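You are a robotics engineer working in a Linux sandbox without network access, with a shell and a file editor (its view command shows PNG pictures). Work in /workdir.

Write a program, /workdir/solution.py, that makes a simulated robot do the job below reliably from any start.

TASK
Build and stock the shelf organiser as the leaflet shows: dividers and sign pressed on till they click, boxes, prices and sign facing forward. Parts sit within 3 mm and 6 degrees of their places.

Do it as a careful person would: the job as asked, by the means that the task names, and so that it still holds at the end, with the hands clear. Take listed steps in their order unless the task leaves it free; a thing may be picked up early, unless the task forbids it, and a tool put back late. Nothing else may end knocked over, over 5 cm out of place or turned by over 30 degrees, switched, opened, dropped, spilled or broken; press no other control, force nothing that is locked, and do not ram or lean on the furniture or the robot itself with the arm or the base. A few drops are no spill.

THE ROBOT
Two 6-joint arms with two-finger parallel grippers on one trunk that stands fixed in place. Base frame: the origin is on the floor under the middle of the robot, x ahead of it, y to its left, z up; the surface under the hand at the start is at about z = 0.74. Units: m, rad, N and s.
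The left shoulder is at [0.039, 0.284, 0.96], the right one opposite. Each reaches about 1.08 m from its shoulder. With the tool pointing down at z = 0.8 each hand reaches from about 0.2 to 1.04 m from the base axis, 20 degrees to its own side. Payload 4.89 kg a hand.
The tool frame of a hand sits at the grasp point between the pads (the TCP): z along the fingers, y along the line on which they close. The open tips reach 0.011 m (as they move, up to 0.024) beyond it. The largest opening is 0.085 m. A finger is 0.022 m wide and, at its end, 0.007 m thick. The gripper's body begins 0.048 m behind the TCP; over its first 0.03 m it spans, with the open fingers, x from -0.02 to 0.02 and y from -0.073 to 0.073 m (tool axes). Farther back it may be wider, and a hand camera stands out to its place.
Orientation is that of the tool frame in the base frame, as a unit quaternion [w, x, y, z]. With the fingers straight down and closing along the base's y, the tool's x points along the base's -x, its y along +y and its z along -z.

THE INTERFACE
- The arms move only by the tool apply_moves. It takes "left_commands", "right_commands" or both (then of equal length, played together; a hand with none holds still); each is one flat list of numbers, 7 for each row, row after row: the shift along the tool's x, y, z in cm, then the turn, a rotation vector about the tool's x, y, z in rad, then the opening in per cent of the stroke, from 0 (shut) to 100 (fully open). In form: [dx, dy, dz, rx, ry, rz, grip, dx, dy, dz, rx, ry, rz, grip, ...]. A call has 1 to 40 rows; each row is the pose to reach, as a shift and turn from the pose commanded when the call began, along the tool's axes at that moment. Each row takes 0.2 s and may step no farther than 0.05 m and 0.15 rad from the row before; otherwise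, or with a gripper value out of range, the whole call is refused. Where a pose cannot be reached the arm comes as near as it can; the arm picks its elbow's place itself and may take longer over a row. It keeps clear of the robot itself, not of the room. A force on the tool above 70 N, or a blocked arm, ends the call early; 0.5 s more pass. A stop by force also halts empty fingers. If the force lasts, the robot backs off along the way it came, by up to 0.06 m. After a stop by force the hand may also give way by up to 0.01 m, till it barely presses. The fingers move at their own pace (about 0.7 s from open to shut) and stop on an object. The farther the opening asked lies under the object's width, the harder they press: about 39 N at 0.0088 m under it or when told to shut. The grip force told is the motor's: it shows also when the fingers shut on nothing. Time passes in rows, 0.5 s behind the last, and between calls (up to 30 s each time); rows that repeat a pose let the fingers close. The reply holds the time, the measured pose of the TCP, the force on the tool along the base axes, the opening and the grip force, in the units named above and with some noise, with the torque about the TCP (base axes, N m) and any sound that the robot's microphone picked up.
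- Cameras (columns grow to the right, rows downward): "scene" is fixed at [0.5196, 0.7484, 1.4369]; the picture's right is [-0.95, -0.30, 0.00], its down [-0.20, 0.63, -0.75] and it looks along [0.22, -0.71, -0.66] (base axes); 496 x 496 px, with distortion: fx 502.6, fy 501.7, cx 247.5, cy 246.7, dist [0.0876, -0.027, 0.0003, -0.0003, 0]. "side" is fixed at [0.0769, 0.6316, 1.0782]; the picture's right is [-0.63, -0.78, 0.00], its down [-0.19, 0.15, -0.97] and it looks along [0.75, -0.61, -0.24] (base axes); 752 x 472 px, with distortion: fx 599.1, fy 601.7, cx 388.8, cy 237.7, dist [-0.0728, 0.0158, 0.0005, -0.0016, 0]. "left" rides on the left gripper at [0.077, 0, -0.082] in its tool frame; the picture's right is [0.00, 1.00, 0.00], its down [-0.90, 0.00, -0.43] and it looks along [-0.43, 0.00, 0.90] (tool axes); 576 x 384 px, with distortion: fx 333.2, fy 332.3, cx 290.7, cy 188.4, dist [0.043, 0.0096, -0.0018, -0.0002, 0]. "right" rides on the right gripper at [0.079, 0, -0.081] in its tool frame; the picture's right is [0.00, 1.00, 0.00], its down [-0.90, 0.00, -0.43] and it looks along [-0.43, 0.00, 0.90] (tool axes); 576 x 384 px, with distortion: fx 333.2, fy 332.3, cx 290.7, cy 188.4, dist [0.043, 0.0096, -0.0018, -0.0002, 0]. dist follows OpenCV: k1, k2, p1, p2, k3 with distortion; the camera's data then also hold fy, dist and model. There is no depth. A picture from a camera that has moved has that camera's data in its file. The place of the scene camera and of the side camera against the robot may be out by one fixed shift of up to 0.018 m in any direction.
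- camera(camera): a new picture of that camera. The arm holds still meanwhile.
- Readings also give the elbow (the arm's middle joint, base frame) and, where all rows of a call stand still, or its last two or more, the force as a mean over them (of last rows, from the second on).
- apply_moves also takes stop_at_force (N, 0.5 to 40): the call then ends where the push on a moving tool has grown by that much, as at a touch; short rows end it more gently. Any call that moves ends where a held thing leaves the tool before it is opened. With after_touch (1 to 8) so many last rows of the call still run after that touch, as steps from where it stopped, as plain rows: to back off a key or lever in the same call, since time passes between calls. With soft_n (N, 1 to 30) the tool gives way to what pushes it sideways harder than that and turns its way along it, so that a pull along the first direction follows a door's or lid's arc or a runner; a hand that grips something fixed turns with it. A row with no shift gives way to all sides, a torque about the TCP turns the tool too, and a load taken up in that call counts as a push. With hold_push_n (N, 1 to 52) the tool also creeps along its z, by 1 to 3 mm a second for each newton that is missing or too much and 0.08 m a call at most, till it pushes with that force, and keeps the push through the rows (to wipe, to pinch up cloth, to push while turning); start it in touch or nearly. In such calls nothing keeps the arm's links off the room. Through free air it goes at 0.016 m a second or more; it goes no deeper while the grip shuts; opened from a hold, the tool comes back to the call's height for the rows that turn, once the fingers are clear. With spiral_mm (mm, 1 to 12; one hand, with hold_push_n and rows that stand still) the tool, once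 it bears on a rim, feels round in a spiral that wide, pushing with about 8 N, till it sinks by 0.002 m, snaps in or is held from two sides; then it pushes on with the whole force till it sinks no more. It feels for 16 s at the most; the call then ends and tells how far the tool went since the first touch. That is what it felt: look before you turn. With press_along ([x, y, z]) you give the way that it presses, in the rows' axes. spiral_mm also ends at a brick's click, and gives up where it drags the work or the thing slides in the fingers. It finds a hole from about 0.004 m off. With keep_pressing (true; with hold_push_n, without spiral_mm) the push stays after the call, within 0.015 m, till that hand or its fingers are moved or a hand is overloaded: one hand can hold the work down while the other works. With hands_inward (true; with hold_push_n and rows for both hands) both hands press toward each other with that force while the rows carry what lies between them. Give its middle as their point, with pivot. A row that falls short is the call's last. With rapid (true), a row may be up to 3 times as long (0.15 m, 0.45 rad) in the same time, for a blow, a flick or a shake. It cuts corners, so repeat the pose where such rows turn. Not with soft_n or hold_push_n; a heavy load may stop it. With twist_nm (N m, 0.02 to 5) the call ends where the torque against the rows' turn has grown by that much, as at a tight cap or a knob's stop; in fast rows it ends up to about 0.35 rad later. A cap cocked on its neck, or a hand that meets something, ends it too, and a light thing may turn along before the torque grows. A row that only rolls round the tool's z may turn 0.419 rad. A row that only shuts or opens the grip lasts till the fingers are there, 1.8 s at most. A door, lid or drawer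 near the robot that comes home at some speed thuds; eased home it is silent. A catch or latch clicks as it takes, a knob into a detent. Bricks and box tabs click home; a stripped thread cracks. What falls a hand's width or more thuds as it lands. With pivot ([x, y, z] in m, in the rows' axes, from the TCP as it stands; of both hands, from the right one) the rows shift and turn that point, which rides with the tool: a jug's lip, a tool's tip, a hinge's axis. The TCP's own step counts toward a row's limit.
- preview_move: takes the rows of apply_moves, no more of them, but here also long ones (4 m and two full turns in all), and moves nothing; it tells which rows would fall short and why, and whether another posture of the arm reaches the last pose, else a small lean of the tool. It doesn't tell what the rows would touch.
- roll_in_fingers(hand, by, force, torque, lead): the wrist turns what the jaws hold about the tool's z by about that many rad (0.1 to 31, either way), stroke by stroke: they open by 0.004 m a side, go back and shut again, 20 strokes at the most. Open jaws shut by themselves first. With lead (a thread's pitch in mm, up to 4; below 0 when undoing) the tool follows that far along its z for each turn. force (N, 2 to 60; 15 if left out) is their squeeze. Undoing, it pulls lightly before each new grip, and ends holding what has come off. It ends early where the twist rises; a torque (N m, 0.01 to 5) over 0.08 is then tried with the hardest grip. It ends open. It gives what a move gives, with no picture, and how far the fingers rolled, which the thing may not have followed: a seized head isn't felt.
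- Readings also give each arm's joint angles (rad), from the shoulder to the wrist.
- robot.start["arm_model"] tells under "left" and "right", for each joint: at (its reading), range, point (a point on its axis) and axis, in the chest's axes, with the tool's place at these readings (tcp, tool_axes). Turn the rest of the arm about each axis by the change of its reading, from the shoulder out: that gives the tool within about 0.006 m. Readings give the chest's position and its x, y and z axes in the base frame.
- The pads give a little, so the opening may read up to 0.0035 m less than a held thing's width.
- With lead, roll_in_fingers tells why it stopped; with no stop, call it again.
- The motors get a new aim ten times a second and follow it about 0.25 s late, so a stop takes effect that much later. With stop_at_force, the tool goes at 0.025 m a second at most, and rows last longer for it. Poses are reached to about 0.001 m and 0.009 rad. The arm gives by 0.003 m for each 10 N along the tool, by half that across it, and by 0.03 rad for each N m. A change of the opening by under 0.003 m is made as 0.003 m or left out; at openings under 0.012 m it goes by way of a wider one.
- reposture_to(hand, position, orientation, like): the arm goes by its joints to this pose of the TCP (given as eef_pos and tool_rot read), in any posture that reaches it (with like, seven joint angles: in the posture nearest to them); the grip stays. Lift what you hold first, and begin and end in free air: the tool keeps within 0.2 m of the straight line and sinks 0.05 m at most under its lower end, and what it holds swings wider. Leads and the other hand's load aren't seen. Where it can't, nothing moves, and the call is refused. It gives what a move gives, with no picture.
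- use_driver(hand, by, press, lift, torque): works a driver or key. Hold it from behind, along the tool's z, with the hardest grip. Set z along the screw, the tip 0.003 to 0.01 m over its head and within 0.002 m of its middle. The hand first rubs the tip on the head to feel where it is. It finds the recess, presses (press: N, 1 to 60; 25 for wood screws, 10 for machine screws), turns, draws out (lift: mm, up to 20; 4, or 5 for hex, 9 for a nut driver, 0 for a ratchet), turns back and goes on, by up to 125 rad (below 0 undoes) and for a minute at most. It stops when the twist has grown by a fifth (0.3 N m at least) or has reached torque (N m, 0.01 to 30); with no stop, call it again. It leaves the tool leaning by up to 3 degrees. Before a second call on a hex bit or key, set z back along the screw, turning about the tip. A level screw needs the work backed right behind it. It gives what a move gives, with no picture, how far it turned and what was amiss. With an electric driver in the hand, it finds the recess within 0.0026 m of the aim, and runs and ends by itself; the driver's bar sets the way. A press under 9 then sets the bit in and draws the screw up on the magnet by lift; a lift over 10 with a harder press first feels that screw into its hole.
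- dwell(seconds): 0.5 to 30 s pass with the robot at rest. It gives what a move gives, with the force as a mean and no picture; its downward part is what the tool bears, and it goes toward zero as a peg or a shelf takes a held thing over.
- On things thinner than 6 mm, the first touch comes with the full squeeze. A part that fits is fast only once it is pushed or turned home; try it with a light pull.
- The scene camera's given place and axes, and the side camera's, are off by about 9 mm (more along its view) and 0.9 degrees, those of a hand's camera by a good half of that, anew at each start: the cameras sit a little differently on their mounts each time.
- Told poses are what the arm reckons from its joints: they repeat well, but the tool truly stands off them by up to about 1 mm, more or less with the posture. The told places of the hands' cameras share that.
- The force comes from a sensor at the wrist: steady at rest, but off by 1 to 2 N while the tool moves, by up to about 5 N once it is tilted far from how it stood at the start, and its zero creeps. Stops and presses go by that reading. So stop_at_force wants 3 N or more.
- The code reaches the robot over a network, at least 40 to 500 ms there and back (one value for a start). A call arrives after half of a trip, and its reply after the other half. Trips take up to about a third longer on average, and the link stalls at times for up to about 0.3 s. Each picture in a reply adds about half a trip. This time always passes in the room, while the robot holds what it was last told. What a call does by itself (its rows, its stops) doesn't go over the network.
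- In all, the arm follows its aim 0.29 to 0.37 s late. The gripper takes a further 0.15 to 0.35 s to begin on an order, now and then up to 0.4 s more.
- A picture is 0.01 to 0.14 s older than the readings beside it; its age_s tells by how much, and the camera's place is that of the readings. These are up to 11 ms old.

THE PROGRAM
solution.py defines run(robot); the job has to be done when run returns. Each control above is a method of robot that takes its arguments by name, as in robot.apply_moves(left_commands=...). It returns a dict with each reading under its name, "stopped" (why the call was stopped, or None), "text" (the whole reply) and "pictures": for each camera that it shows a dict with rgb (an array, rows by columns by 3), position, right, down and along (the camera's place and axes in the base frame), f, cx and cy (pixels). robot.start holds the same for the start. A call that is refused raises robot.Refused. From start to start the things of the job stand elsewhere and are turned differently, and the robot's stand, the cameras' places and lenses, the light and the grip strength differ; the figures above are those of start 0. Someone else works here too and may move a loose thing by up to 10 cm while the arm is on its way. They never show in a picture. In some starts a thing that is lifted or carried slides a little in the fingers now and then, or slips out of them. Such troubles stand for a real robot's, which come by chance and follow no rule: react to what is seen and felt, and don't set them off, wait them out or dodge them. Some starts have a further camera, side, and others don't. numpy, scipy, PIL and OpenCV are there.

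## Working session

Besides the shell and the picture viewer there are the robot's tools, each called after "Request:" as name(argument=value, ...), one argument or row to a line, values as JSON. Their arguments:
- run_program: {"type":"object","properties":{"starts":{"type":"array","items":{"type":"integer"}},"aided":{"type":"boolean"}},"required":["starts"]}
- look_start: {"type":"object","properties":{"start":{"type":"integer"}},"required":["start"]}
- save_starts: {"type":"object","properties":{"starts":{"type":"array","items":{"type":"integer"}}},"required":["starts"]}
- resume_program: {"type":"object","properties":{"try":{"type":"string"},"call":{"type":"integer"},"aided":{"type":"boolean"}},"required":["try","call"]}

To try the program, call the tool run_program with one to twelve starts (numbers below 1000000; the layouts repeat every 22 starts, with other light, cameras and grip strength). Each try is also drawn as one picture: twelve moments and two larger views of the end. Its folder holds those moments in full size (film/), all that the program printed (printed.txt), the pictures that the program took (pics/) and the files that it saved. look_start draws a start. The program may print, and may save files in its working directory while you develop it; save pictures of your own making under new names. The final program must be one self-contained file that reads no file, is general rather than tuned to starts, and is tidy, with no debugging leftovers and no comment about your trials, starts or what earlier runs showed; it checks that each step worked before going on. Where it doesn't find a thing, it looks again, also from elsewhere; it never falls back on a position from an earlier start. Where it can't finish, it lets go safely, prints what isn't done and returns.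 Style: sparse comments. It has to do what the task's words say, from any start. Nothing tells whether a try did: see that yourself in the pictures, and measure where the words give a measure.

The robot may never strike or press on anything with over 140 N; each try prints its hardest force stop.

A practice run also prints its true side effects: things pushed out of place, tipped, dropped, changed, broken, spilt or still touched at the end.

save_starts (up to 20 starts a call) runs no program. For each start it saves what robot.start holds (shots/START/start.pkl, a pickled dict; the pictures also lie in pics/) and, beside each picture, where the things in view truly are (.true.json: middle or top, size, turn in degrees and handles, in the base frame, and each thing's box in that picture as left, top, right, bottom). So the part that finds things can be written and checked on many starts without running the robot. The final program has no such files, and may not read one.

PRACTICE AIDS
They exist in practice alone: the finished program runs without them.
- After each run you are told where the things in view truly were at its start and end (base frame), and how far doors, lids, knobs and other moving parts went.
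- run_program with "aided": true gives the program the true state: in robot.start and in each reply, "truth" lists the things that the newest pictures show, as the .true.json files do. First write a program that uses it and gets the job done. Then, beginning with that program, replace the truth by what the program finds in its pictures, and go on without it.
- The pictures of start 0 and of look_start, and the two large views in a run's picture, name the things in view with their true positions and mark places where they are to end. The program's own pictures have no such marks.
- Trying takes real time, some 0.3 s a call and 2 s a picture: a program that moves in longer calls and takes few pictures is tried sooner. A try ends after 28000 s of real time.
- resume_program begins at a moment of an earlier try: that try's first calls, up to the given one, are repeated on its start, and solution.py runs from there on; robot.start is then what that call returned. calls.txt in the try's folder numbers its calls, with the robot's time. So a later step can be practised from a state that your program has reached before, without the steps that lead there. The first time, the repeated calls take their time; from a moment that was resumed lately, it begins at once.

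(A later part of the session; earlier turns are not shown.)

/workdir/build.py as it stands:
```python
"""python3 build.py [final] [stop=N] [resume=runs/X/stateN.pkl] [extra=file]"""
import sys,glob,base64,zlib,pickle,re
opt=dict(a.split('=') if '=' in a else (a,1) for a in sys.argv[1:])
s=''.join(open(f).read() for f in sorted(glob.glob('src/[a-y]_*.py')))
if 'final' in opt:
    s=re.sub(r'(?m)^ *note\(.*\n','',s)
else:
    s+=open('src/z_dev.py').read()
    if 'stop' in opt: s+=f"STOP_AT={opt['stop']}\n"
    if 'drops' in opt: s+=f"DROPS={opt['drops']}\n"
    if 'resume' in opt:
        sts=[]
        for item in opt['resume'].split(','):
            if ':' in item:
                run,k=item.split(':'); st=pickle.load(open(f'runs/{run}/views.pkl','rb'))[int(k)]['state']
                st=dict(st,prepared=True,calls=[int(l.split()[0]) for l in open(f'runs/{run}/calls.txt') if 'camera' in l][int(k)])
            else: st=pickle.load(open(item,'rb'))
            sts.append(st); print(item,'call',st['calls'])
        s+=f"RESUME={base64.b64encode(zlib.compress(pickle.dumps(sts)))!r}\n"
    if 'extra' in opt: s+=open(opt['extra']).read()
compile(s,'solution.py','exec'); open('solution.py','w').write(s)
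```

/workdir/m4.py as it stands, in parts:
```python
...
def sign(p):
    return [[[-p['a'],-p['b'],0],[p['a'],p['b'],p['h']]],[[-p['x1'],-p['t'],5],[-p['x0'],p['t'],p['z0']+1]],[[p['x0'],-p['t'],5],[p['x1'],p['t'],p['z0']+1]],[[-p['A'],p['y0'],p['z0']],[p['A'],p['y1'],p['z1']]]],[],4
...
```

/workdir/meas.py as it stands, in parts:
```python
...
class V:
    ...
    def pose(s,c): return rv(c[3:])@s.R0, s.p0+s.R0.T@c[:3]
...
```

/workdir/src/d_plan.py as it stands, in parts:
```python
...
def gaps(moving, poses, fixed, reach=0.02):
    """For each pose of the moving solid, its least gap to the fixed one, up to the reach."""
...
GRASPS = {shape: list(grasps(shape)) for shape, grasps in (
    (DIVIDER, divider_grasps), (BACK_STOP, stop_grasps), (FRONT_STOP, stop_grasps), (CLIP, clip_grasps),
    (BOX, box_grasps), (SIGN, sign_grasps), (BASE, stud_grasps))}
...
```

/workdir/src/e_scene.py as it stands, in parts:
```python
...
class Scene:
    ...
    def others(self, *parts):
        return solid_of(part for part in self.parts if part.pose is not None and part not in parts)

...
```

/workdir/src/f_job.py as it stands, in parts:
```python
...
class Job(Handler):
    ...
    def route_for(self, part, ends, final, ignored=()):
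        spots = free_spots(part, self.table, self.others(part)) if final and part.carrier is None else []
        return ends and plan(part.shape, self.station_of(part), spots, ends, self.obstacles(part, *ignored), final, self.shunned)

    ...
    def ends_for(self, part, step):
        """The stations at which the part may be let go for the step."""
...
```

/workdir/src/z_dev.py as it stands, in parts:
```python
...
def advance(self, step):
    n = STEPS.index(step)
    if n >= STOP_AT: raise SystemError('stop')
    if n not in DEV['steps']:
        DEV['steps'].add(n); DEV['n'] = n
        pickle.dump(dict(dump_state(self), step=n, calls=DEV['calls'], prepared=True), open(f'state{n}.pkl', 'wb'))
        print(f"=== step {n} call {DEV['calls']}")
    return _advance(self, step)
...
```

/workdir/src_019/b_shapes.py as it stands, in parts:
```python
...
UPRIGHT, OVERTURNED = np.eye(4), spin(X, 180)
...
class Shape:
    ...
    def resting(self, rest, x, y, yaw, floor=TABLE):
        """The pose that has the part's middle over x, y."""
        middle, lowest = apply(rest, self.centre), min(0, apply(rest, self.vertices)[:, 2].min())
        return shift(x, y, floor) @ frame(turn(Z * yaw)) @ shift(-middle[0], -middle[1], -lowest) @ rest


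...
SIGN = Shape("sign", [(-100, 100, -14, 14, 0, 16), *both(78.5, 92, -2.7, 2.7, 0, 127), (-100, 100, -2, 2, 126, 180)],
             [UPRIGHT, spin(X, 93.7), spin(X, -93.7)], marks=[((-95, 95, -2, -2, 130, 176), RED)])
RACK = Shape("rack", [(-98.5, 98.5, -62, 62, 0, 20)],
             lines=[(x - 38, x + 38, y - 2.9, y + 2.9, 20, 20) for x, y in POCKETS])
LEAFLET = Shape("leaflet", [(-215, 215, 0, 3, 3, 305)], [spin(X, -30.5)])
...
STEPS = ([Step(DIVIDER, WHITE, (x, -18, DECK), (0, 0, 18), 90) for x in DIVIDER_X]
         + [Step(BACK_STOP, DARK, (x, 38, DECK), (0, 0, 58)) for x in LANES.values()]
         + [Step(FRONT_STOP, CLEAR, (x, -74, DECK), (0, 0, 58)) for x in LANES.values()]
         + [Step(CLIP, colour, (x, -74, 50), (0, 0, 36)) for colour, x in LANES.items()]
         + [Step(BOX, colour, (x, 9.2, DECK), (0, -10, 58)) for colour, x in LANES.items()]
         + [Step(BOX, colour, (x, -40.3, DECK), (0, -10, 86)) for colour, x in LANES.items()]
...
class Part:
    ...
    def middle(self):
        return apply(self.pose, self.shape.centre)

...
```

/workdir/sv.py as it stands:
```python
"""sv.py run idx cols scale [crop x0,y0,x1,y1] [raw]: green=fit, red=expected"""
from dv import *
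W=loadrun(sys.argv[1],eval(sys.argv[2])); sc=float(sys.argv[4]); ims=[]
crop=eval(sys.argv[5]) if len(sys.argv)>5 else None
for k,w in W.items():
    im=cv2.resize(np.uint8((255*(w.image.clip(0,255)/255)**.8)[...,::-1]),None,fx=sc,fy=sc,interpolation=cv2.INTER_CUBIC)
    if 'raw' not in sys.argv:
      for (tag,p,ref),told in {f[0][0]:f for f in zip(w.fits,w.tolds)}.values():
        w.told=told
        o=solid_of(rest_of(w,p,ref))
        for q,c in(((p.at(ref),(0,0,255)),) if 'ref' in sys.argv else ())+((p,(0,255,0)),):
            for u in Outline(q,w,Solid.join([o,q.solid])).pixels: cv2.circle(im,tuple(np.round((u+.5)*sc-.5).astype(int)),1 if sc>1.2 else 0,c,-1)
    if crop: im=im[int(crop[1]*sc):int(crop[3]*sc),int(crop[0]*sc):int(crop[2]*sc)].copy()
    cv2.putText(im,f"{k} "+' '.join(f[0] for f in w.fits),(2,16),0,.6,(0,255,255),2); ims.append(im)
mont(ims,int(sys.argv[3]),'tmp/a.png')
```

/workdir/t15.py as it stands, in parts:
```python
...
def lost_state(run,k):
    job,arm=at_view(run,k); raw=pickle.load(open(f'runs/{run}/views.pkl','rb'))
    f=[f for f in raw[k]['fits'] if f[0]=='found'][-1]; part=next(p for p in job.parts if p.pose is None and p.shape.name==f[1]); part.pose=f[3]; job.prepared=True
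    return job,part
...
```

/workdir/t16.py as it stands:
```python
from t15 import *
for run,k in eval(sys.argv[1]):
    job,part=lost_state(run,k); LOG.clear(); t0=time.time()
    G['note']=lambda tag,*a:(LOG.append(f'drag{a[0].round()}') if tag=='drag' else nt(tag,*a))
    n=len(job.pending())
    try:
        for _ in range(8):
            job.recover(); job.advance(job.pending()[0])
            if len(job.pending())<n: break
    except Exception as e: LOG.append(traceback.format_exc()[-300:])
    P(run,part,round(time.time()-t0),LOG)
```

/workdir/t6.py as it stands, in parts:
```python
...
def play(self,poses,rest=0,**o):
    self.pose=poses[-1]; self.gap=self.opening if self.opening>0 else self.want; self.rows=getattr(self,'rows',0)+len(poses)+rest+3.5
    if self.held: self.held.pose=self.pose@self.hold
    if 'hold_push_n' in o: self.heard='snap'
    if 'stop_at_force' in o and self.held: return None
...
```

```bash
cd /workdir; sed -i "s/else self.want; self.rows/else getattr(self,'want',0); self.rows/" t6.py; python3 t16.py "[('020_start29',124),('020_start32',206)]"; cat > tmp/g.py <<'EOF'
from t15 import *
P([(g.pose[:3,3]*1e3).round().tolist()+(-g.pose[:3,2]).round(2).tolist()+[int(np.sign(g.pose[0,1]))] for g in GRASPS[SIGN] if g.width>.01 and g.pose[0,3]>0 and g.pose[1,2]<0])
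job,part=lost_state('020_start30',302); P(part.pose.round(2))
# coverage: random lying signs on an empty table
rng=np.random.default_rng(0); job.parts=[p for p in job.parts if p.carrier is job.base or p in(part,job.base) or p.shape in(RACK,LEAFLET)]; res=[]
while len(res)<24:
    part.pose=SIGN.resting(SIGN.rests[rng.integers(1,3)],rng.uniform(.68,1.02),rng.uniform(-.55,.55),rng.uniform(0,6.28))
    if gaps(part.solid,UPRIGHT[None],job.others(part))[0]<.002: continue
    legs=job.route_for(part,job.ends_for(part,STEPS[-1]),True); res.append(len(legs) if legs else (part.middle[:2].round(2).tolist(),int(np.degrees(np.arctan2(part.pose[1,2],part.pose[0,2])))))
P(res)
EOF
PYTHONPATH=. python3 tmp/g.py
```

```text
020_start29 back stop 13 ['drag[94. 34.  0.]', 'find', 'drag[94. 34.  0.]', 'find', 'drag[94. 34.  0.]', 'find', 'drag[77. 64.  0.]', 'find', 'drag[94. 34.  0.]', 'find', 'drag[94. 34.  0.]', 'find', 'drag[94. 34.  0.]', 'find', 'drag[94. 34.  0.]']
020_start32 back stop 20 ['drag[-19.   7.   0.]', 'find', 'drag[-20.   0.   0.]', 'find', 'drag[-20.   0.   0.]', 'find', 'drag[-20.   0.   0.]', 'find', 'drag[-20.   0.   0.]', 'find', 'drag[-19.   7.   0.]', 'find', 'drag[-19.   7.   0.]', 'find', 'drag[-19.   7.   0.]']Traceback (most recent call last):
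  File "/workdir/tmp/g.py", line 1, in <module>
    from t15 import *
  File "/workdir/t15.py", line 1, in <module>
    from t10 import *
  File "/workdir/t10.py", line 2, in <module>
    from t6 import *
  File "/workdir/t6.py", line 2, in <module>
    from dv import *
  File "/workdir/dv.py", line 2, in <module>
    for f in sorted(glob.glob('src/[a-y]_*.py')): exec(compile(open(f).read(),f,'exec'))
                                                  ~~~~^^^^^^^^^^^^^^^^^^^^^^^^^^^^^^^^^^
  File "src/a_core.py", line 8, in <module>
    import cv2
ModuleNotFoundError: No module named 'cv2'
```

```bash
cd /workdir; cp tmp/g.py t17.py; python3 t17.py
```

```text
[[85.0, 16.0, 60.0, -0.0, 1.0, -0.0, 1], [85.0, 16.0, 60.0, -0.0, 1.0, -0.0, -1], [85.0, 18.0, 65.0, -0.0, 0.94, 0.34, 1], [85.0, 18.0, 65.0, -0.0, 0.94, 0.34, -1], [85.0, 18.0, 55.0, -0.0, 0.94, -0.34, 1], [85.0, 18.0, 55.0, -0.0, 0.94, -0.34, -1], [85.0, 18.0, 68.0, -0.0, 0.82, 0.57, 1], [85.0, 18.0, 68.0, -0.0, 0.82, 0.57, -1], [85.0, 18.0, 52.0, -0.0, 0.82, -0.57, 1], [85.0, 18.0, 52.0, -0.0, 0.82, -0.57, -1], [85.0, 16.0, 71.0, -0.0, 0.64, 0.77, 1], [85.0, 16.0, 49.0, -0.0, 0.64, -0.77, 1], [85.0, 16.0, 49.0, -0.0, 0.64, -0.77, -1]]
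[[ 0.93 -0.02 -0.37  0.83]
 [-0.37 -0.06 -0.93 -0.22]
 [-0.    1.   -0.06  0.76]
 [ 0.    0.    0.    1.  ]]
[2, 2, 2, 2, 2, 2, 3, 3, 2, 2, 2, 2, 3, 2, 2, 2, 2, 2, 2, 2, 2, 2, 2, 2]
```

```bash
cd /workdir
grep -h 'found' runs/020_start32/log.txt | grep 'v206' ; grep -h found runs/020_start30/log.txt | grep v302; python3 build.py resume=020_start29:123,020_start32:205,020_start30:301 drops='range(7,10)' stop=10; grep -h INJECTED runs/020_start32/log.txt | tail -2;  grep -h '===' runs/020_start32/log.txt | tail -1
```

```text
[722 1544s] found v206 v207 v208 back stop [0.821 0.096 0.781] [-0.01  0.77  0.63] 0.73
[731 1573s] found v206 v207 v208 v209 v210 v211 back stop [0.821 0.096 0.78 ] [-0.01  0.78  0.62] 0.78
[1420 3184s] found v302 v303 v304 sign [ 0.801 -0.298  0.751] [-0.01  1.   -0.08] 0.75
[1426 3201s] found v302 v303 v304 v305 v306 v307 sign [ 0.802 -0.299  0.749] [-0.    1.   -0.06] 0.70
020_start29:123 call 534
020_start32:205 call 708
020_start30:301 call 1406
[519] INJECTED drop of back stop at [0.836 0.199 0.879]
[713] INJECTED drop of back stop at [0.824 0.041 0.865]
=== step 6 call 679
```

```bash
cd /workdir; sed -i "s/if n >= STOP_AT: raise/if n == STOP_AT: raise/" src/z_dev.py; python3 build.py resume=020_start29:124,020_start32:206,020_start30:302 drops='range(7,10)' stop=10
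```

```text
020_start29:124 call 540
020_start32:206 call 716
020_start30:302 call 1414
```

Request:
resume_program(
  try="020_start29",
  call=540,
  aided=true,
)

```text
start 29: the program ran to its end; ended at 2906 s after 622 calls; force stops 0; side effects: none; picture: runs/021_start29/film.png
truly, at the start (base frame, m): shelf organiser base middle [0.809, 0.084, 0.75], turned -94.0 degrees; clear front stop middle [0.716, 0.42, 0.776], turned -96.0 degrees; clear front stop middle [0.761, 0.415, 0.776], turned -96.0 degrees; clear front stop middle [0.805, 0.41, 0.776], turned -96.0 degrees; grey back stop middle [0.706, 0.316, 0.786], turned -96.0 degrees; grey back stop middle [0.751, 0.311, 0.786], turned -96.0 degrees; grey back stop middle [0.796, 0.306, 0.786], turned -96.0 degrees; pink rose mask box middle [1.001, 0.062, 0.8], turned -10.0 degrees; pink rose mask box middle [0.83, -0.505, 0.8], turned 120.0 degrees; pink price clip middle [0.645, -0.037, 0.758], turned 72.0 degrees; teal sea spray box middle [0.817, -0.34, 0.8], turned -123.0 degrees; teal sea spray box middle [0.755, -0.157, 0.8], turned -171.0 degrees; teal price clip middle [0.678, -0.426, 0.758], turned -7.0 degrees; orange ginger tonic box middle [0.727, -0.239, 0.8], turned 80.0 degrees; orange ginger tonic box middle [0.969, -0.041, 0.8], turned -39.0 degrees; orange price clip middle [0.661, -0.177, 0.758], turned -98.0 degrees
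truly, at the end (base frame, m): shelf organiser base middle [0.81, 0.081, 0.75], turned -94.0 degrees; clear front stop middle [0.736, 0.086, 0.784], turned 85.0 degrees; clear front stop middle [0.742, 0.171, 0.784], turned -94.0 degrees; clear front stop middle [0.789, 0.082, 0.754], turned 176.0 degrees; grey back stop middle [0.848, 0.078, 0.794], turned -94.0 degrees; grey back stop middle [0.841, -0.008, 0.794], turned -94.0 degrees; grey back stop middle [0.854, 0.163, 0.794], turned 86.0 degrees; pink rose mask box middle [1.001, 0.062, 0.8], turned -10.0 degrees; pink rose mask box middle [0.83, -0.505, 0.8], turned 120.0 degrees; pink price clip middle [0.645, -0.037, 0.758], turned 72.0 degrees; teal sea spray box middle [0.817, -0.34, 0.8], turned -123.0 degrees; teal sea spray box middle [0.755, -0.157, 0.8], turned -171.0 degrees; teal price clip middle [0.678, -0.426, 0.758], turned -7.0 degrees; orange ginger tonic box middle [0.727, -0.239, 0.8], turned 80.0 degrees; orange ginger tonic box middle [0.969, -0.041, 0.8], turned -39.0 degrees; orange price clip middle [0.661, -0.177, 0.758], turned -98.0 degrees
Stopped: there is no more headway.
Not in place: front stop, pink price clip, teal price clip, orange price clip, pink box, teal box, orange box, pink box, teal box, orange box, sign
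cpu 210 calls 1162 views 199 t 2905.7
```

Request:
resume_program(
  try="020_start32",
  call=716,
  aided=true,
)

```text
start 32: the program ran to its end; ended at 2030 s after 155 calls; force stops 1, the hardest at 70 N; side effects: none; picture: runs/022_start32/film.png
truly, at the start (base frame, m): shelf organiser base middle [0.826, 0.091, 0.75], turned -89.0 degrees; clear front stop middle [0.671, 0.458, 0.776], turned -92.0 degrees; clear front stop middle [0.716, 0.457, 0.776], turned -92.0 degrees; clear front stop middle [0.761, 0.455, 0.776], turned -92.0 degrees; grey back stop middle [0.669, 0.354, 0.786], turned -92.0 degrees; grey back stop middle [0.714, 0.353, 0.786], turned -92.0 degrees; grey back stop middle [0.759, 0.351, 0.786], turned -92.0 degrees; pink rose mask box middle [1.02, -0.273, 0.8], turned 156.0 degrees; pink rose mask box middle [0.777, -0.297, 0.8], turned 52.0 degrees; pink price clip middle [0.836, -0.499, 0.758], turned 115.0 degrees; teal sea spray box middle [0.807, -0.414, 0.8], turned -130.0 degrees; teal sea spray box middle [1.032, 0.029, 0.8], turned -123.0 degrees; teal price clip middle [0.791, -0.103, 0.758], turned 4.0 degrees; orange ginger tonic box middle [0.67, -0.329, 0.8], turned 167.0 degrees; orange ginger tonic box middle [0.687, -0.116, 0.8], turned -73.0 degrees; orange price clip middle [0.967, -0.472, 0.758], turned 86.0 degrees
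truly, at the end (base frame, m): shelf organiser base middle [0.826, 0.091, 0.75], turned -89.0 degrees; clear front stop middle [0.67, 0.458, 0.776], turned -92.0 degrees; clear front stop middle [0.715, 0.457, 0.776], turned -92.0 degrees; clear front stop middle [0.76, 0.455, 0.776], turned -92.0 degrees; grey back stop middle [0.812, 0.094, 0.776], turned -179.0 degrees; grey back stop middle [0.862, 0.177, 0.794], turned -89.0 degrees; grey back stop middle [0.864, 0.091, 0.794], turned -89.0 degrees; pink rose mask box middle [1.02, -0.273, 0.8], turned 156.0 degrees; pink rose mask box middle [0.777, -0.297, 0.8], turned 52.0 degrees; pink price clip middle [0.836, -0.499, 0.758], turned 115.0 degrees; teal sea spray box middle [0.807, -0.414, 0.8], turned -130.0 degrees; teal sea spray box middle [1.032, 0.029, 0.8], turned -123.0 degrees; teal price clip middle [0.791, -0.103, 0.758], turned 4.0 degrees; orange ginger tonic box middle [0.67, -0.329, 0.8], turned 167.0 degrees; orange ginger tonic box middle [0.687, -0.116, 0.8], turned -73.0 degrees; orange price clip middle [0.967, -0.472, 0.758], turned 86.0 degrees
Stopped: there is no more headway.
Not in place: back stop, front stop, front stop, front stop, pink price clip, teal price clip, orange price clip, pink box, teal box, orange box, pink box, teal box, orange box, sign
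cpu 86 calls 871 views 51 t 2030.5
```

Request:
resume_program(
  try="020_start30",
  call=1414,
  aided=true,
)

```text
start 30: the program ran to its end; ended at 3360 s after 79 calls; force stops 0; side effects: none; picture: runs/023_start30/film.png
truly, at the start (base frame, m): shelf organiser base middle [0.88, 0.01, 0.75], turned 174.0 degrees; clear front stop middle [0.735, 0.294, 0.776], turned -85.0 degrees; clear front stop middle [0.78, 0.298, 0.776], turned -85.0 degrees; clear front stop middle [0.825, 0.302, 0.776], turned -85.0 degrees; grey back stop middle [0.747, 0.19, 0.786], turned -85.0 degrees; grey back stop middle [0.792, 0.195, 0.786], turned -85.0 degrees; grey back stop middle [0.836, 0.199, 0.786], turned -85.0 degrees; pink rose mask box middle [0.851, -0.245, 0.8], turned 22.0 degrees; pink rose mask box middle [0.873, -0.369, 0.8], turned -42.0 degrees; pink price clip middle [0.789, -0.512, 0.758], turned -158.0 degrees; teal sea spray box middle [0.675, -0.389, 0.8], turned -55.0 degrees; teal sea spray box middle [0.707, -0.251, 0.8], turned -9.0 degrees; teal price clip middle [0.68, -0.089, 0.758], turned 17.0 degrees; orange ginger tonic box middle [1.083, -0.42, 0.8], turned -120.0 degrees; orange ginger tonic box middle [0.694, -0.535, 0.8], turned -69.0 degrees; orange price clip middle [0.742, -0.329, 0.758], turned -75.0 degrees
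truly, at the end (base frame, m): shelf organiser base middle [0.762, 0.028, 0.75], turned 175.0 degrees; clear front stop middle [0.769, 0.101, 0.784], turned 175.0 degrees; clear front stop middle [0.684, 0.109, 0.784], turned -5.0 degrees; clear front stop middle [0.854, 0.093, 0.784], turned 175.0 degrees; grey back stop middle [0.758, -0.011, 0.794], turned 175.0 degrees; grey back stop middle [0.673, -0.002, 0.794], turned 175.0 degrees; grey back stop middle [0.843, -0.018, 0.794], turned 174.0 degrees; pink rose mask box middle [0.845, 0.011, 0.812], turned 175.0 degrees; pink rose mask box middle [0.851, 0.059, 0.812], turned 174.0 degrees; pink price clip middle [0.853, 0.093, 0.808], turned 175.0 degrees; teal sea spray box middle [0.766, 0.067, 0.812], turned 175.0 degrees; teal sea spray box middle [0.76, 0.018, 0.812], turned 175.0 degrees; teal price clip middle [0.768, 0.101, 0.808], turned 175.0 degrees; orange ginger tonic box middle [0.68, 0.076, 0.812], turned 175.0 degrees; orange ginger tonic box middle [0.675, 0.026, 0.812], turned 174.0 degrees; orange price clip middle [0.684, 0.11, 0.808], turned 175.0 degrees
The organiser is built and stocked.
cpu 24 calls 1493 views 20 t 3359.6
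```

```bash
cd /workdir; python3 lg.py '021_*' 130 | grep -v 'slipped out\|^ *s.*base ' | cut -c1-130 | awk 'NR<=75'; echo; python3 lg.py '022_*' 130 | grep -v 'slipped out'| cut -c1-130 | head -30
```

```text
## runs/021_start29
s [542]   ?? grey back stop [0.807, 0.258, 0.762] -96.0 tilt 100 lost
s [547 1269s] found v0 v1 v2 back stop [0.806 0.259 0.763] [ 0.04  0.98 -0.18] 0.89
s6 [552 1288s] drag [94.  34.2  0. ] [ 93.7  34.2 -21.2]
s6 [557]   ?? grey back stop [0.857, 0.276, 0.742] -97.0 tilt 90 lost
s6 [562 1310s] found v3 v4 v5 back stop [0.857 0.276 0.742] [-0.  1.  0.] 0.94
s6 [567 1327s] drag [30.6 25.7  0. ] [30.7 25.  -0.1]
s6 [572]   ?? grey back stop [0.887, 0.301, 0.742] -97.0 tilt 90 lost
s6 [577 1348s] found v6 v7 v8 back stop [0.886 0.301 0.742] [-0.  1.  0.] 0.98
s7 [624] INJECTED drop of front stop at [0.764 0.329 0.84 ]
s7 [628]   ?? clear front stop [0.763, 0.373, 0.762] -85.0 tilt 90 lost
s7 [633 1458s] found v18 v19 v20 front stop [0.762 0.374 0.764] [ 0.05  1.   -0.  ] 0.88
s7 [639]   !! None stopped in row 1 (left hand): the held thing left the tool; the commanded pose is now the measured one
s7 the fingers missed the front stop; trying again
s7 [644]   ?? clear front stop [0.717, 0.411, 0.776] -97.0 tilt 0 lost
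s7 [644]   ?? clear front stop [0.763, 0.36, 0.762] -90.0 tilt 90 lost
s7 [644]   ?? clear front stop [0.809, 0.4, 0.776] -97.0 tilt 6 lost
s7 [648 1492s] found v22 v23 v24 front stop [0.763 0.361 0.762] [-0.  1.  0.] 0.87
s8 the front stop is not where it was; trying again
s8 [698 1594s] found v34 v35 v36 rack [0.755 0.354 0.75 ] [0. 0. 1.] 0.88
s8 [705 1608s] found v37 v38 v39 front stop [0.791 0.182 0.775] [-0.    0.96  0.27] 0.47
s8 [712 1630s] found v37 v38 v39 v40 v41 v42 front stop [0.79  0.182 0.779] [-0.01  0.96  0.27] 0.47
s8 [720 1655s] found v37 v38 v39 v40 v41 v42 v43 v44 v45 front stop [0.808 0.4   0.776] [0.   0.12 0.99] 0.79
s8 [728] INJECTED drop of front stop at [0.742 0.096 0.878]
s8 [732]   ?? clear front stop [0.766, 0.17, 0.806] -85.0 tilt 45 lost
s8 [738 1702s] found v47 v48 v49 front stop [0.866 0.077 0.811] [0.04 0.61 0.79] 0.46
s8 [747 1734s] found v47 v48 v49 v50 v51 v52 front stop [0.857 0.094 0.806] [0.02 0.26 0.96] 0.42
s8 [758 1771s] found v47 v48 v49 v50 v51 v52 v53 v54 v55 front stop [0.731 0.004 0.783] [ 0. -0.  1.] 0.41
s8 [792 1842s] found v68 v69 v70 front stop [ 0.87  -0.667  0.776] [-0.81  0.58 -0.11] 0.27
s8 [801 1869s] found v68 v69 v70 v71 v72 v73 front stop [ 0.863 -0.632  0.74 ] [-0.    1.    0.03] 0.36
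s8 [835 1939s] found v86 v87 v88 front stop [ 0.992 -0.603  0.774] [0.01 0.06 1.  ] 0.24
s8 [864 2000s] found v99 v100 v101 front stop [1.259 0.207 0.74 ] [-0.    1.    0.01] 0.58
s9 no front stop can be brought to its place; trying again
s9 [899 2088s] found v107 v108 v109 front stop [0.738 0.097 0.909] [0.   0.01 1.  ] 0.43
s9 [908 2117s] found v107 v108 v109 v110 v111 v112 front stop [0.765 0.169 0.807] [-0.6   0.4   0.69] 0.72
s9 [916] INJECTED drop of front stop at [0.731 0.008 0.876]
s9 [920]   ?? clear front stop [0.745, 0.09, 0.794] -63.0 tilt 77 lost
s9 [926 2167s] found v114 v115 v116 front stop [0.595 0.166 0.772] [-0.08  0.14  0.99] 0.53
s9 [934 2194s] found v114 v115 v116 v117 v118 v119 front stop [0.729 0.003 0.784] [ 0. -0.  1.] 0.40
s9 [943 2230s] found v114 v115 v116 v117 v118 v119 v120 v121 v122 front stop [0.729 0.003 0.783] [ 0. -0.  1.] 0.37
s9 [976 2300s] found v135 v136 v137 front stop [ 0.739 -0.628  0.754] [0.   0.87 0.5 ] 0.39
s9 [984 2325s] found v135 v136 v137 v138 v139 v140 front stop [ 0.797 -0.63   0.75 ] [0.   0.93 0.36] 0.27
s9 [1019 2397s] found v153 v154 v155 front stop [ 0.835 -0.083  0.777] [0.02 0.36 0.93] 0.57
s9 the fingers missed the front stop; trying again
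s9 [1038 2443s] found v157 v158 v159 front stop [0.743 0.082 0.798] [-0.97  0.04  0.25] 0.65
s9 [1048 2478s] found v157 v158 v159 v160 v161 v162 front stop [0.743 0.091 0.795] [-0.97  0.1   0.22] 0.71
s9 [1054 2500s] drag [18.8 -6.8  0. ] [18.8 -5.7  3.3]
s9 [1059]   ?? clear front stop [0.789, 0.082, 0.754] 176.0 tilt 90 lost
s9 [1065 2527s] found v163 v164 v165 front stop [0.789 0.079 0.757] [-0.02  1.   -0.06] 0.78
s9 no front stop can be brought to its place; trying again
s9 [1072 2553s] found v166 v167 v168 front stop [0.789 0.083 0.757] [-0.02  1.   -0.06] 0.91
s9 no front stop can be brought to its place; trying again
s9 [1081 2590s] found v169 v170 v171 front stop [0.789 0.08  0.756] [-0.02  1.   -0.06] 0.82
s9 no front stop can be brought to its place; trying again
s9 [1089 2620s] found v172 v173 v174 front stop [0.789 0.083 0.758] [-0.02  1.   -0.06] 0.92
s9 no front stop can be brought to its place; trying again
s9 [1098 2657s] found v175 v176 v177 front stop [0.79  0.082 0.753] [-0.  1.  0.] 0.87
s9 no front stop can be brought to its place; trying again
s9 [1107 2690s] found v178 v179 v180 front stop [0.79  0.083 0.757] [-0.02  1.   -0.06] 0.88
s9 no front stop can be brought to its place; trying again
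s9 [1116 2727s] found v181 v182 v183 front stop [0.789 0.084 0.759] [-0.02  1.   -0.06] 0.81
s9 no front stop can be brought to its place; trying again
s9 [1125 2761s] found v184 v185 v186 front stop [0.788 0.084 0.759] [-0.02  1.   -0.06] 0.82
s9 no front stop can be brought to its place; trying again
s9 [1134 2794s] found v187 v188 v189 front stop [0.788 0.084 0.759] [-0.02  1.   -0.06] 0.82
s9 no front stop can be brought to its place; trying again
s9 [1143 2828s] found v190 v191 v192 front stop [0.788 0.084 0.759] [-0.02  1.   -0.06] 0.81
s9 no front stop can be brought to its place; trying again
s9 [1152 2861s] found v193 v194 v195 front stop [0.788 0.084 0.759] [-0.02  1.   -0.06] 0.80
s9 no front stop can be brought to its place; trying again
s9 [1161 2894s] found v196 v197 v198 front stop [0.789 0.083 0.755] [-0.01  1.    0.01] 0.90
s9 no front stop can be brought to its place; trying again
s9 Stopped: there is no more headway.
s9 Not in place: front stop, pink price clip, teal price clip, orange price clip, pink box, teal box, orange box, pink box, teal b
s9 cpu 210 calls 1162 views 199 t 2905.7

## runs/022_start32
s [718]   ?? grey back stop [0.821, 0.096, 0.779] 175.0 tilt 52 lost
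s [724 1546s] found v0 v1 v2 back stop [0.821 0.097 0.783] [0.02 0.78 0.63] 0.73
s [733 1575s] found v0 v1 v2 v3 v4 v5 back stop [0.821 0.096 0.78 ] [-0.01  0.78  0.62] 0.75
s6 [739]   !! None stopped in row 5 (left hand): the force on the tool passed its limit at 70 N (the readings are from after the 
s6 [739 1598s] drag [-18.8   6.8   0. ] [-7.7  1.4  2.3]
s6 [750 1623s] found v6 v7 v8 back stop [0.816 0.098 0.779] [0.01 0.85 0.52] 0.88
s6 [755 1640s] drag [-20.   0.   0.] [-18.6  -1.7   0.5]
s6 [760]   ?? grey back stop [0.812, 0.094, 0.776] -179.0 tilt 58 lost
s6 [766 1665s] found v9 v10 v11 back stop [0.812 0.094 0.779] [0.04 0.86 0.5 ] 0.88
s6 no back stop can be brought to its place; trying again
s6 [774 1692s] found v12 v13 v14 back stop [0.812 0.094 0.778] [0.04 0.86 0.5 ] 0.87
s6 no back stop can be brought to its place; trying again
s6 [782 1719s] found v15 v16 v17 back stop [0.812 0.094 0.779] [0.04 0.86 0.5 ] 0.91
s6 no back stop can be brought to its place; trying again
s6 [790 1746s] found v18 v19 v20 back stop [0.812 0.094 0.778] [0.04 0.86 0.5 ] 0.91
s6 no back stop can be brought to its place; trying again
s6 [798 1773s] found v21 v22 v23 back stop [0.812 0.094 0.778] [0.04 0.86 0.5 ] 0.92
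s6 no back stop can be brought to its place; trying again
s6 [806 1800s] found v24 v25 v26 back stop [0.812 0.094 0.779] [0.04 0.86 0.5 ] 0.93
s6 no back stop can be brought to its place; trying again
s6 [814 1828s] found v27 v28 v29 back stop [0.812 0.094 0.778] [0.04 0.86 0.5 ] 0.88
s6 no back stop can be brought to its place; trying again
s6 [822 1855s] found v30 v31 v32 back stop [0.812 0.094 0.778] [0.04 0.86 0.5 ] 0.90
s6 no back stop can be brought to its place; trying again
s6 [830 1883s] found v33 v34 v35 back stop [0.812 0.094 0.778] [0.04 0.86 0.5 ] 0.90
s6 no back stop can be brought to its place; trying again
s6 [838 1911s] found v36 v37 v38 back stop [0.812 0.094 0.778] [0.04 0.86 0.5 ] 0.90
s6 no back stop can be brought to its place; trying again
s6 [846 1938s] found v39 v40 v41 back stop [0.812 0.094 0.778] [0.03 0.86 0.5 ] 0.87
```

```bash
cd /workdir; python3 sv.py 021_start29 '[47,48,49,50,51,52]' 3 0.9 '(0,0,576,384)' raw; grep '^#739' runs/022_start32/replies.txt | cut -c1-900
```

```text
#739 ['left_commands', 'hold_push_n', 'press_along'] n=6 last=[1.88344, 0.67276, 0.00617, 0.0, 0.0, 0.0, 0.0] "t: 1597.5\nleft_eef_pos: [0.8137, 0.1001, 0.8119]\nleft_tool_rot: [0.001, 0.004, 1.0, -0.003]\nleft_ft_force: [0.7, -3.5, 2.4]\nleft_ft_torque: [-0.13, 0.14, 0.05]\nleft_finger_gap: 0.0087\nleft_grasp_force: 0.0\nleft_joint angles: [0.236, 0.951, 0.0, 1.021, 1.976, 1.567, 0.229]\nleft_elbow: [0.395, 0.3321, 1.207]\nright_eef_pos: [0.5532, -0.6008, 1.1007]\nright_tool_rot: [0.0, -0.002, 1.0, 0.0]\nright_ft_force: [0.0, -0.6, 0.6]\nright_ft_torque: [0.11, -0.03, -0.02]\nright_finger_gap: 0.0851\nright_grasp_force: 0.1\nright_joint angles: [-0.609, 0.042, 0.0, 1.637, 1.679, 1.571, -0.613]\nright_elbow: [0.0789, -0.4239, 1.385]\nleft joints allow a turn about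 the tool's z of: [3.142, -2.793]\nchest position: [0.0001, -0.0003, 0.96]\nchest axes: [[1.0, 0.0, 0.0], [0.0, 1.0, 0.0001], 
```

View /workdir/tmp/a.png

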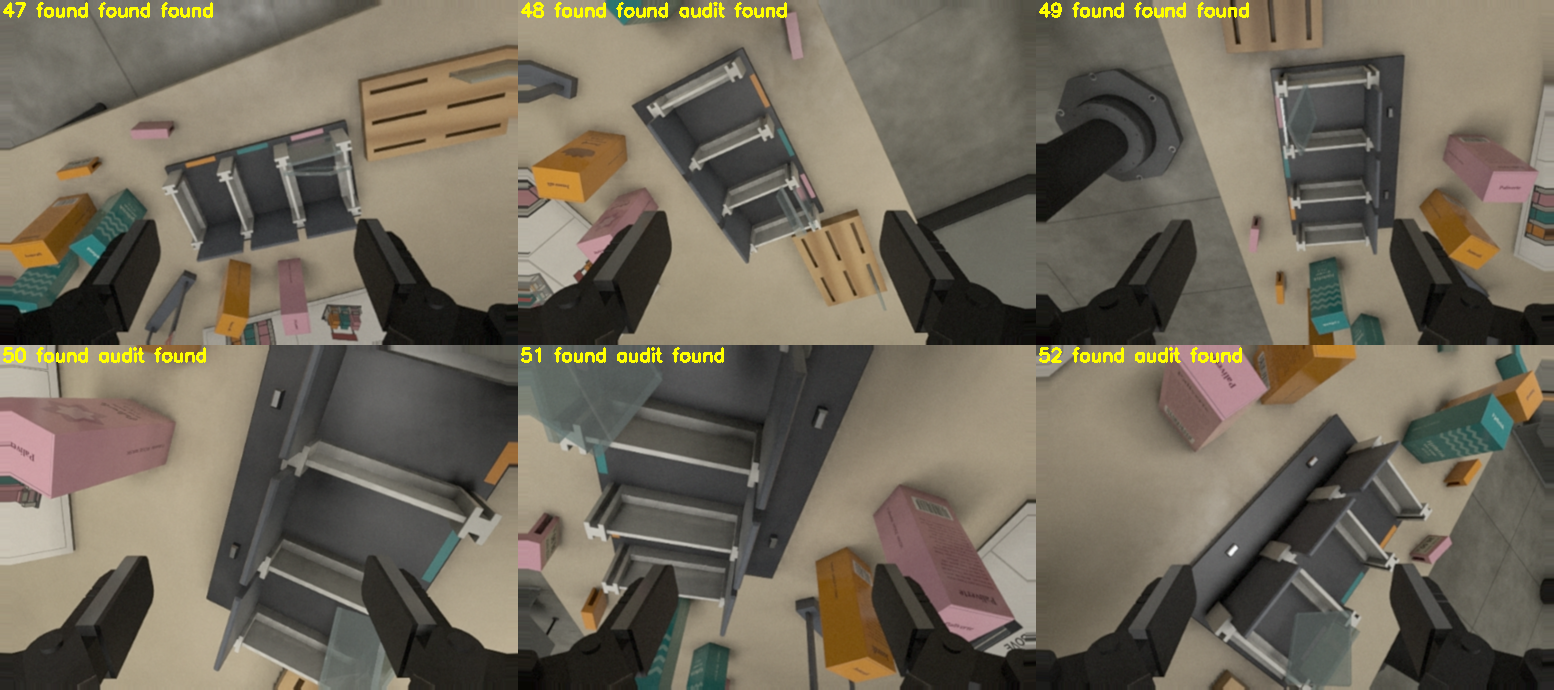

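```bash
cd /workdir; cat t13.py; grep -c 'found' runs/0[12]*/log.txt | grep -v ':0' | tr '\n' ' '; du -sh runs; df -h . | tail -1
```

```text
"""t13.py run views shape: rerun locate"""
from t10 import *
def setup(run,ks,shape):
    job,arm=at_view(run,ks[0]); W=loadrun(run,ks); part=next(p for p in job.all(shape) if p.pose is None)
    return job,part,list(W.values())
if __name__=='__main__':
    job,part,V=setup(sys.argv[1],eval(sys.argv[2]),SH[sys.argv[3]]); target=part.at(part.trail[-1]).middle; print(target,[desc(p.pose,p.shape) for p in job.all(LEAFLET)])
    known=[p for p in job.parts if p.pose is not None]; S=[Sketch(v,known) for v in V]; ims=[]
    E=edges_in_space(S,target,job.others(),part.shape.size.max())
    t=time.time(); score,g=job.locate(part,V,target); print(score,g and desc(g.pose,g.shape),time.time()-t)
    for v,s in zip(V,S):
        im=draw(v,[g]+job.all(LEAFLET) if g else [],1.1,NOTHING)
        for a,b in (s.strokes*1.1).astype(int): cv2.line(im,tuple(a),tuple(b),(0,0,255),1)
        for e in E: a,b=(v.project(e)[0]*1.1).astype(int); cv2.line(im,tuple(a),tuple(b),(255,255,0),1)
        ims.append(im)
    mont(ims,2,'tmp/a.png')
runs/011_start11/log.txt:2 runs/013_start13/log.txt:3 runs/013_start15/log.txt:7 runs/013_start17/log.txt:13 runs/014_start18/log.txt:34 runs/015_start18/log.txt:20 runs/016_start0/log.txt:23 runs/016_start1/log.txt:6 runs/016_start19/log.txt:6 runs/016_start20/log.txt:4 runs/016_start21/log.txt:4 runs/016_start3/log.txt:7 runs/018_start1/log.txt:24 runs/019_start26/log.txt:5 runs/019_start27/log.txt:1 runs/019_start28/log.txt:2 runs/020_start29/log.txt:30 runs/020_start30/log.txt:59 runs/020_start31/log.txt:71 runs/020_start32/log.txt:34 runs/021_start29/log.txt:38 runs/022_start32/log.txt:17 runs/023_start30/log.txt:2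 3.4G	runs
/dev/vda        252G  5.0G   77G   7% /
```

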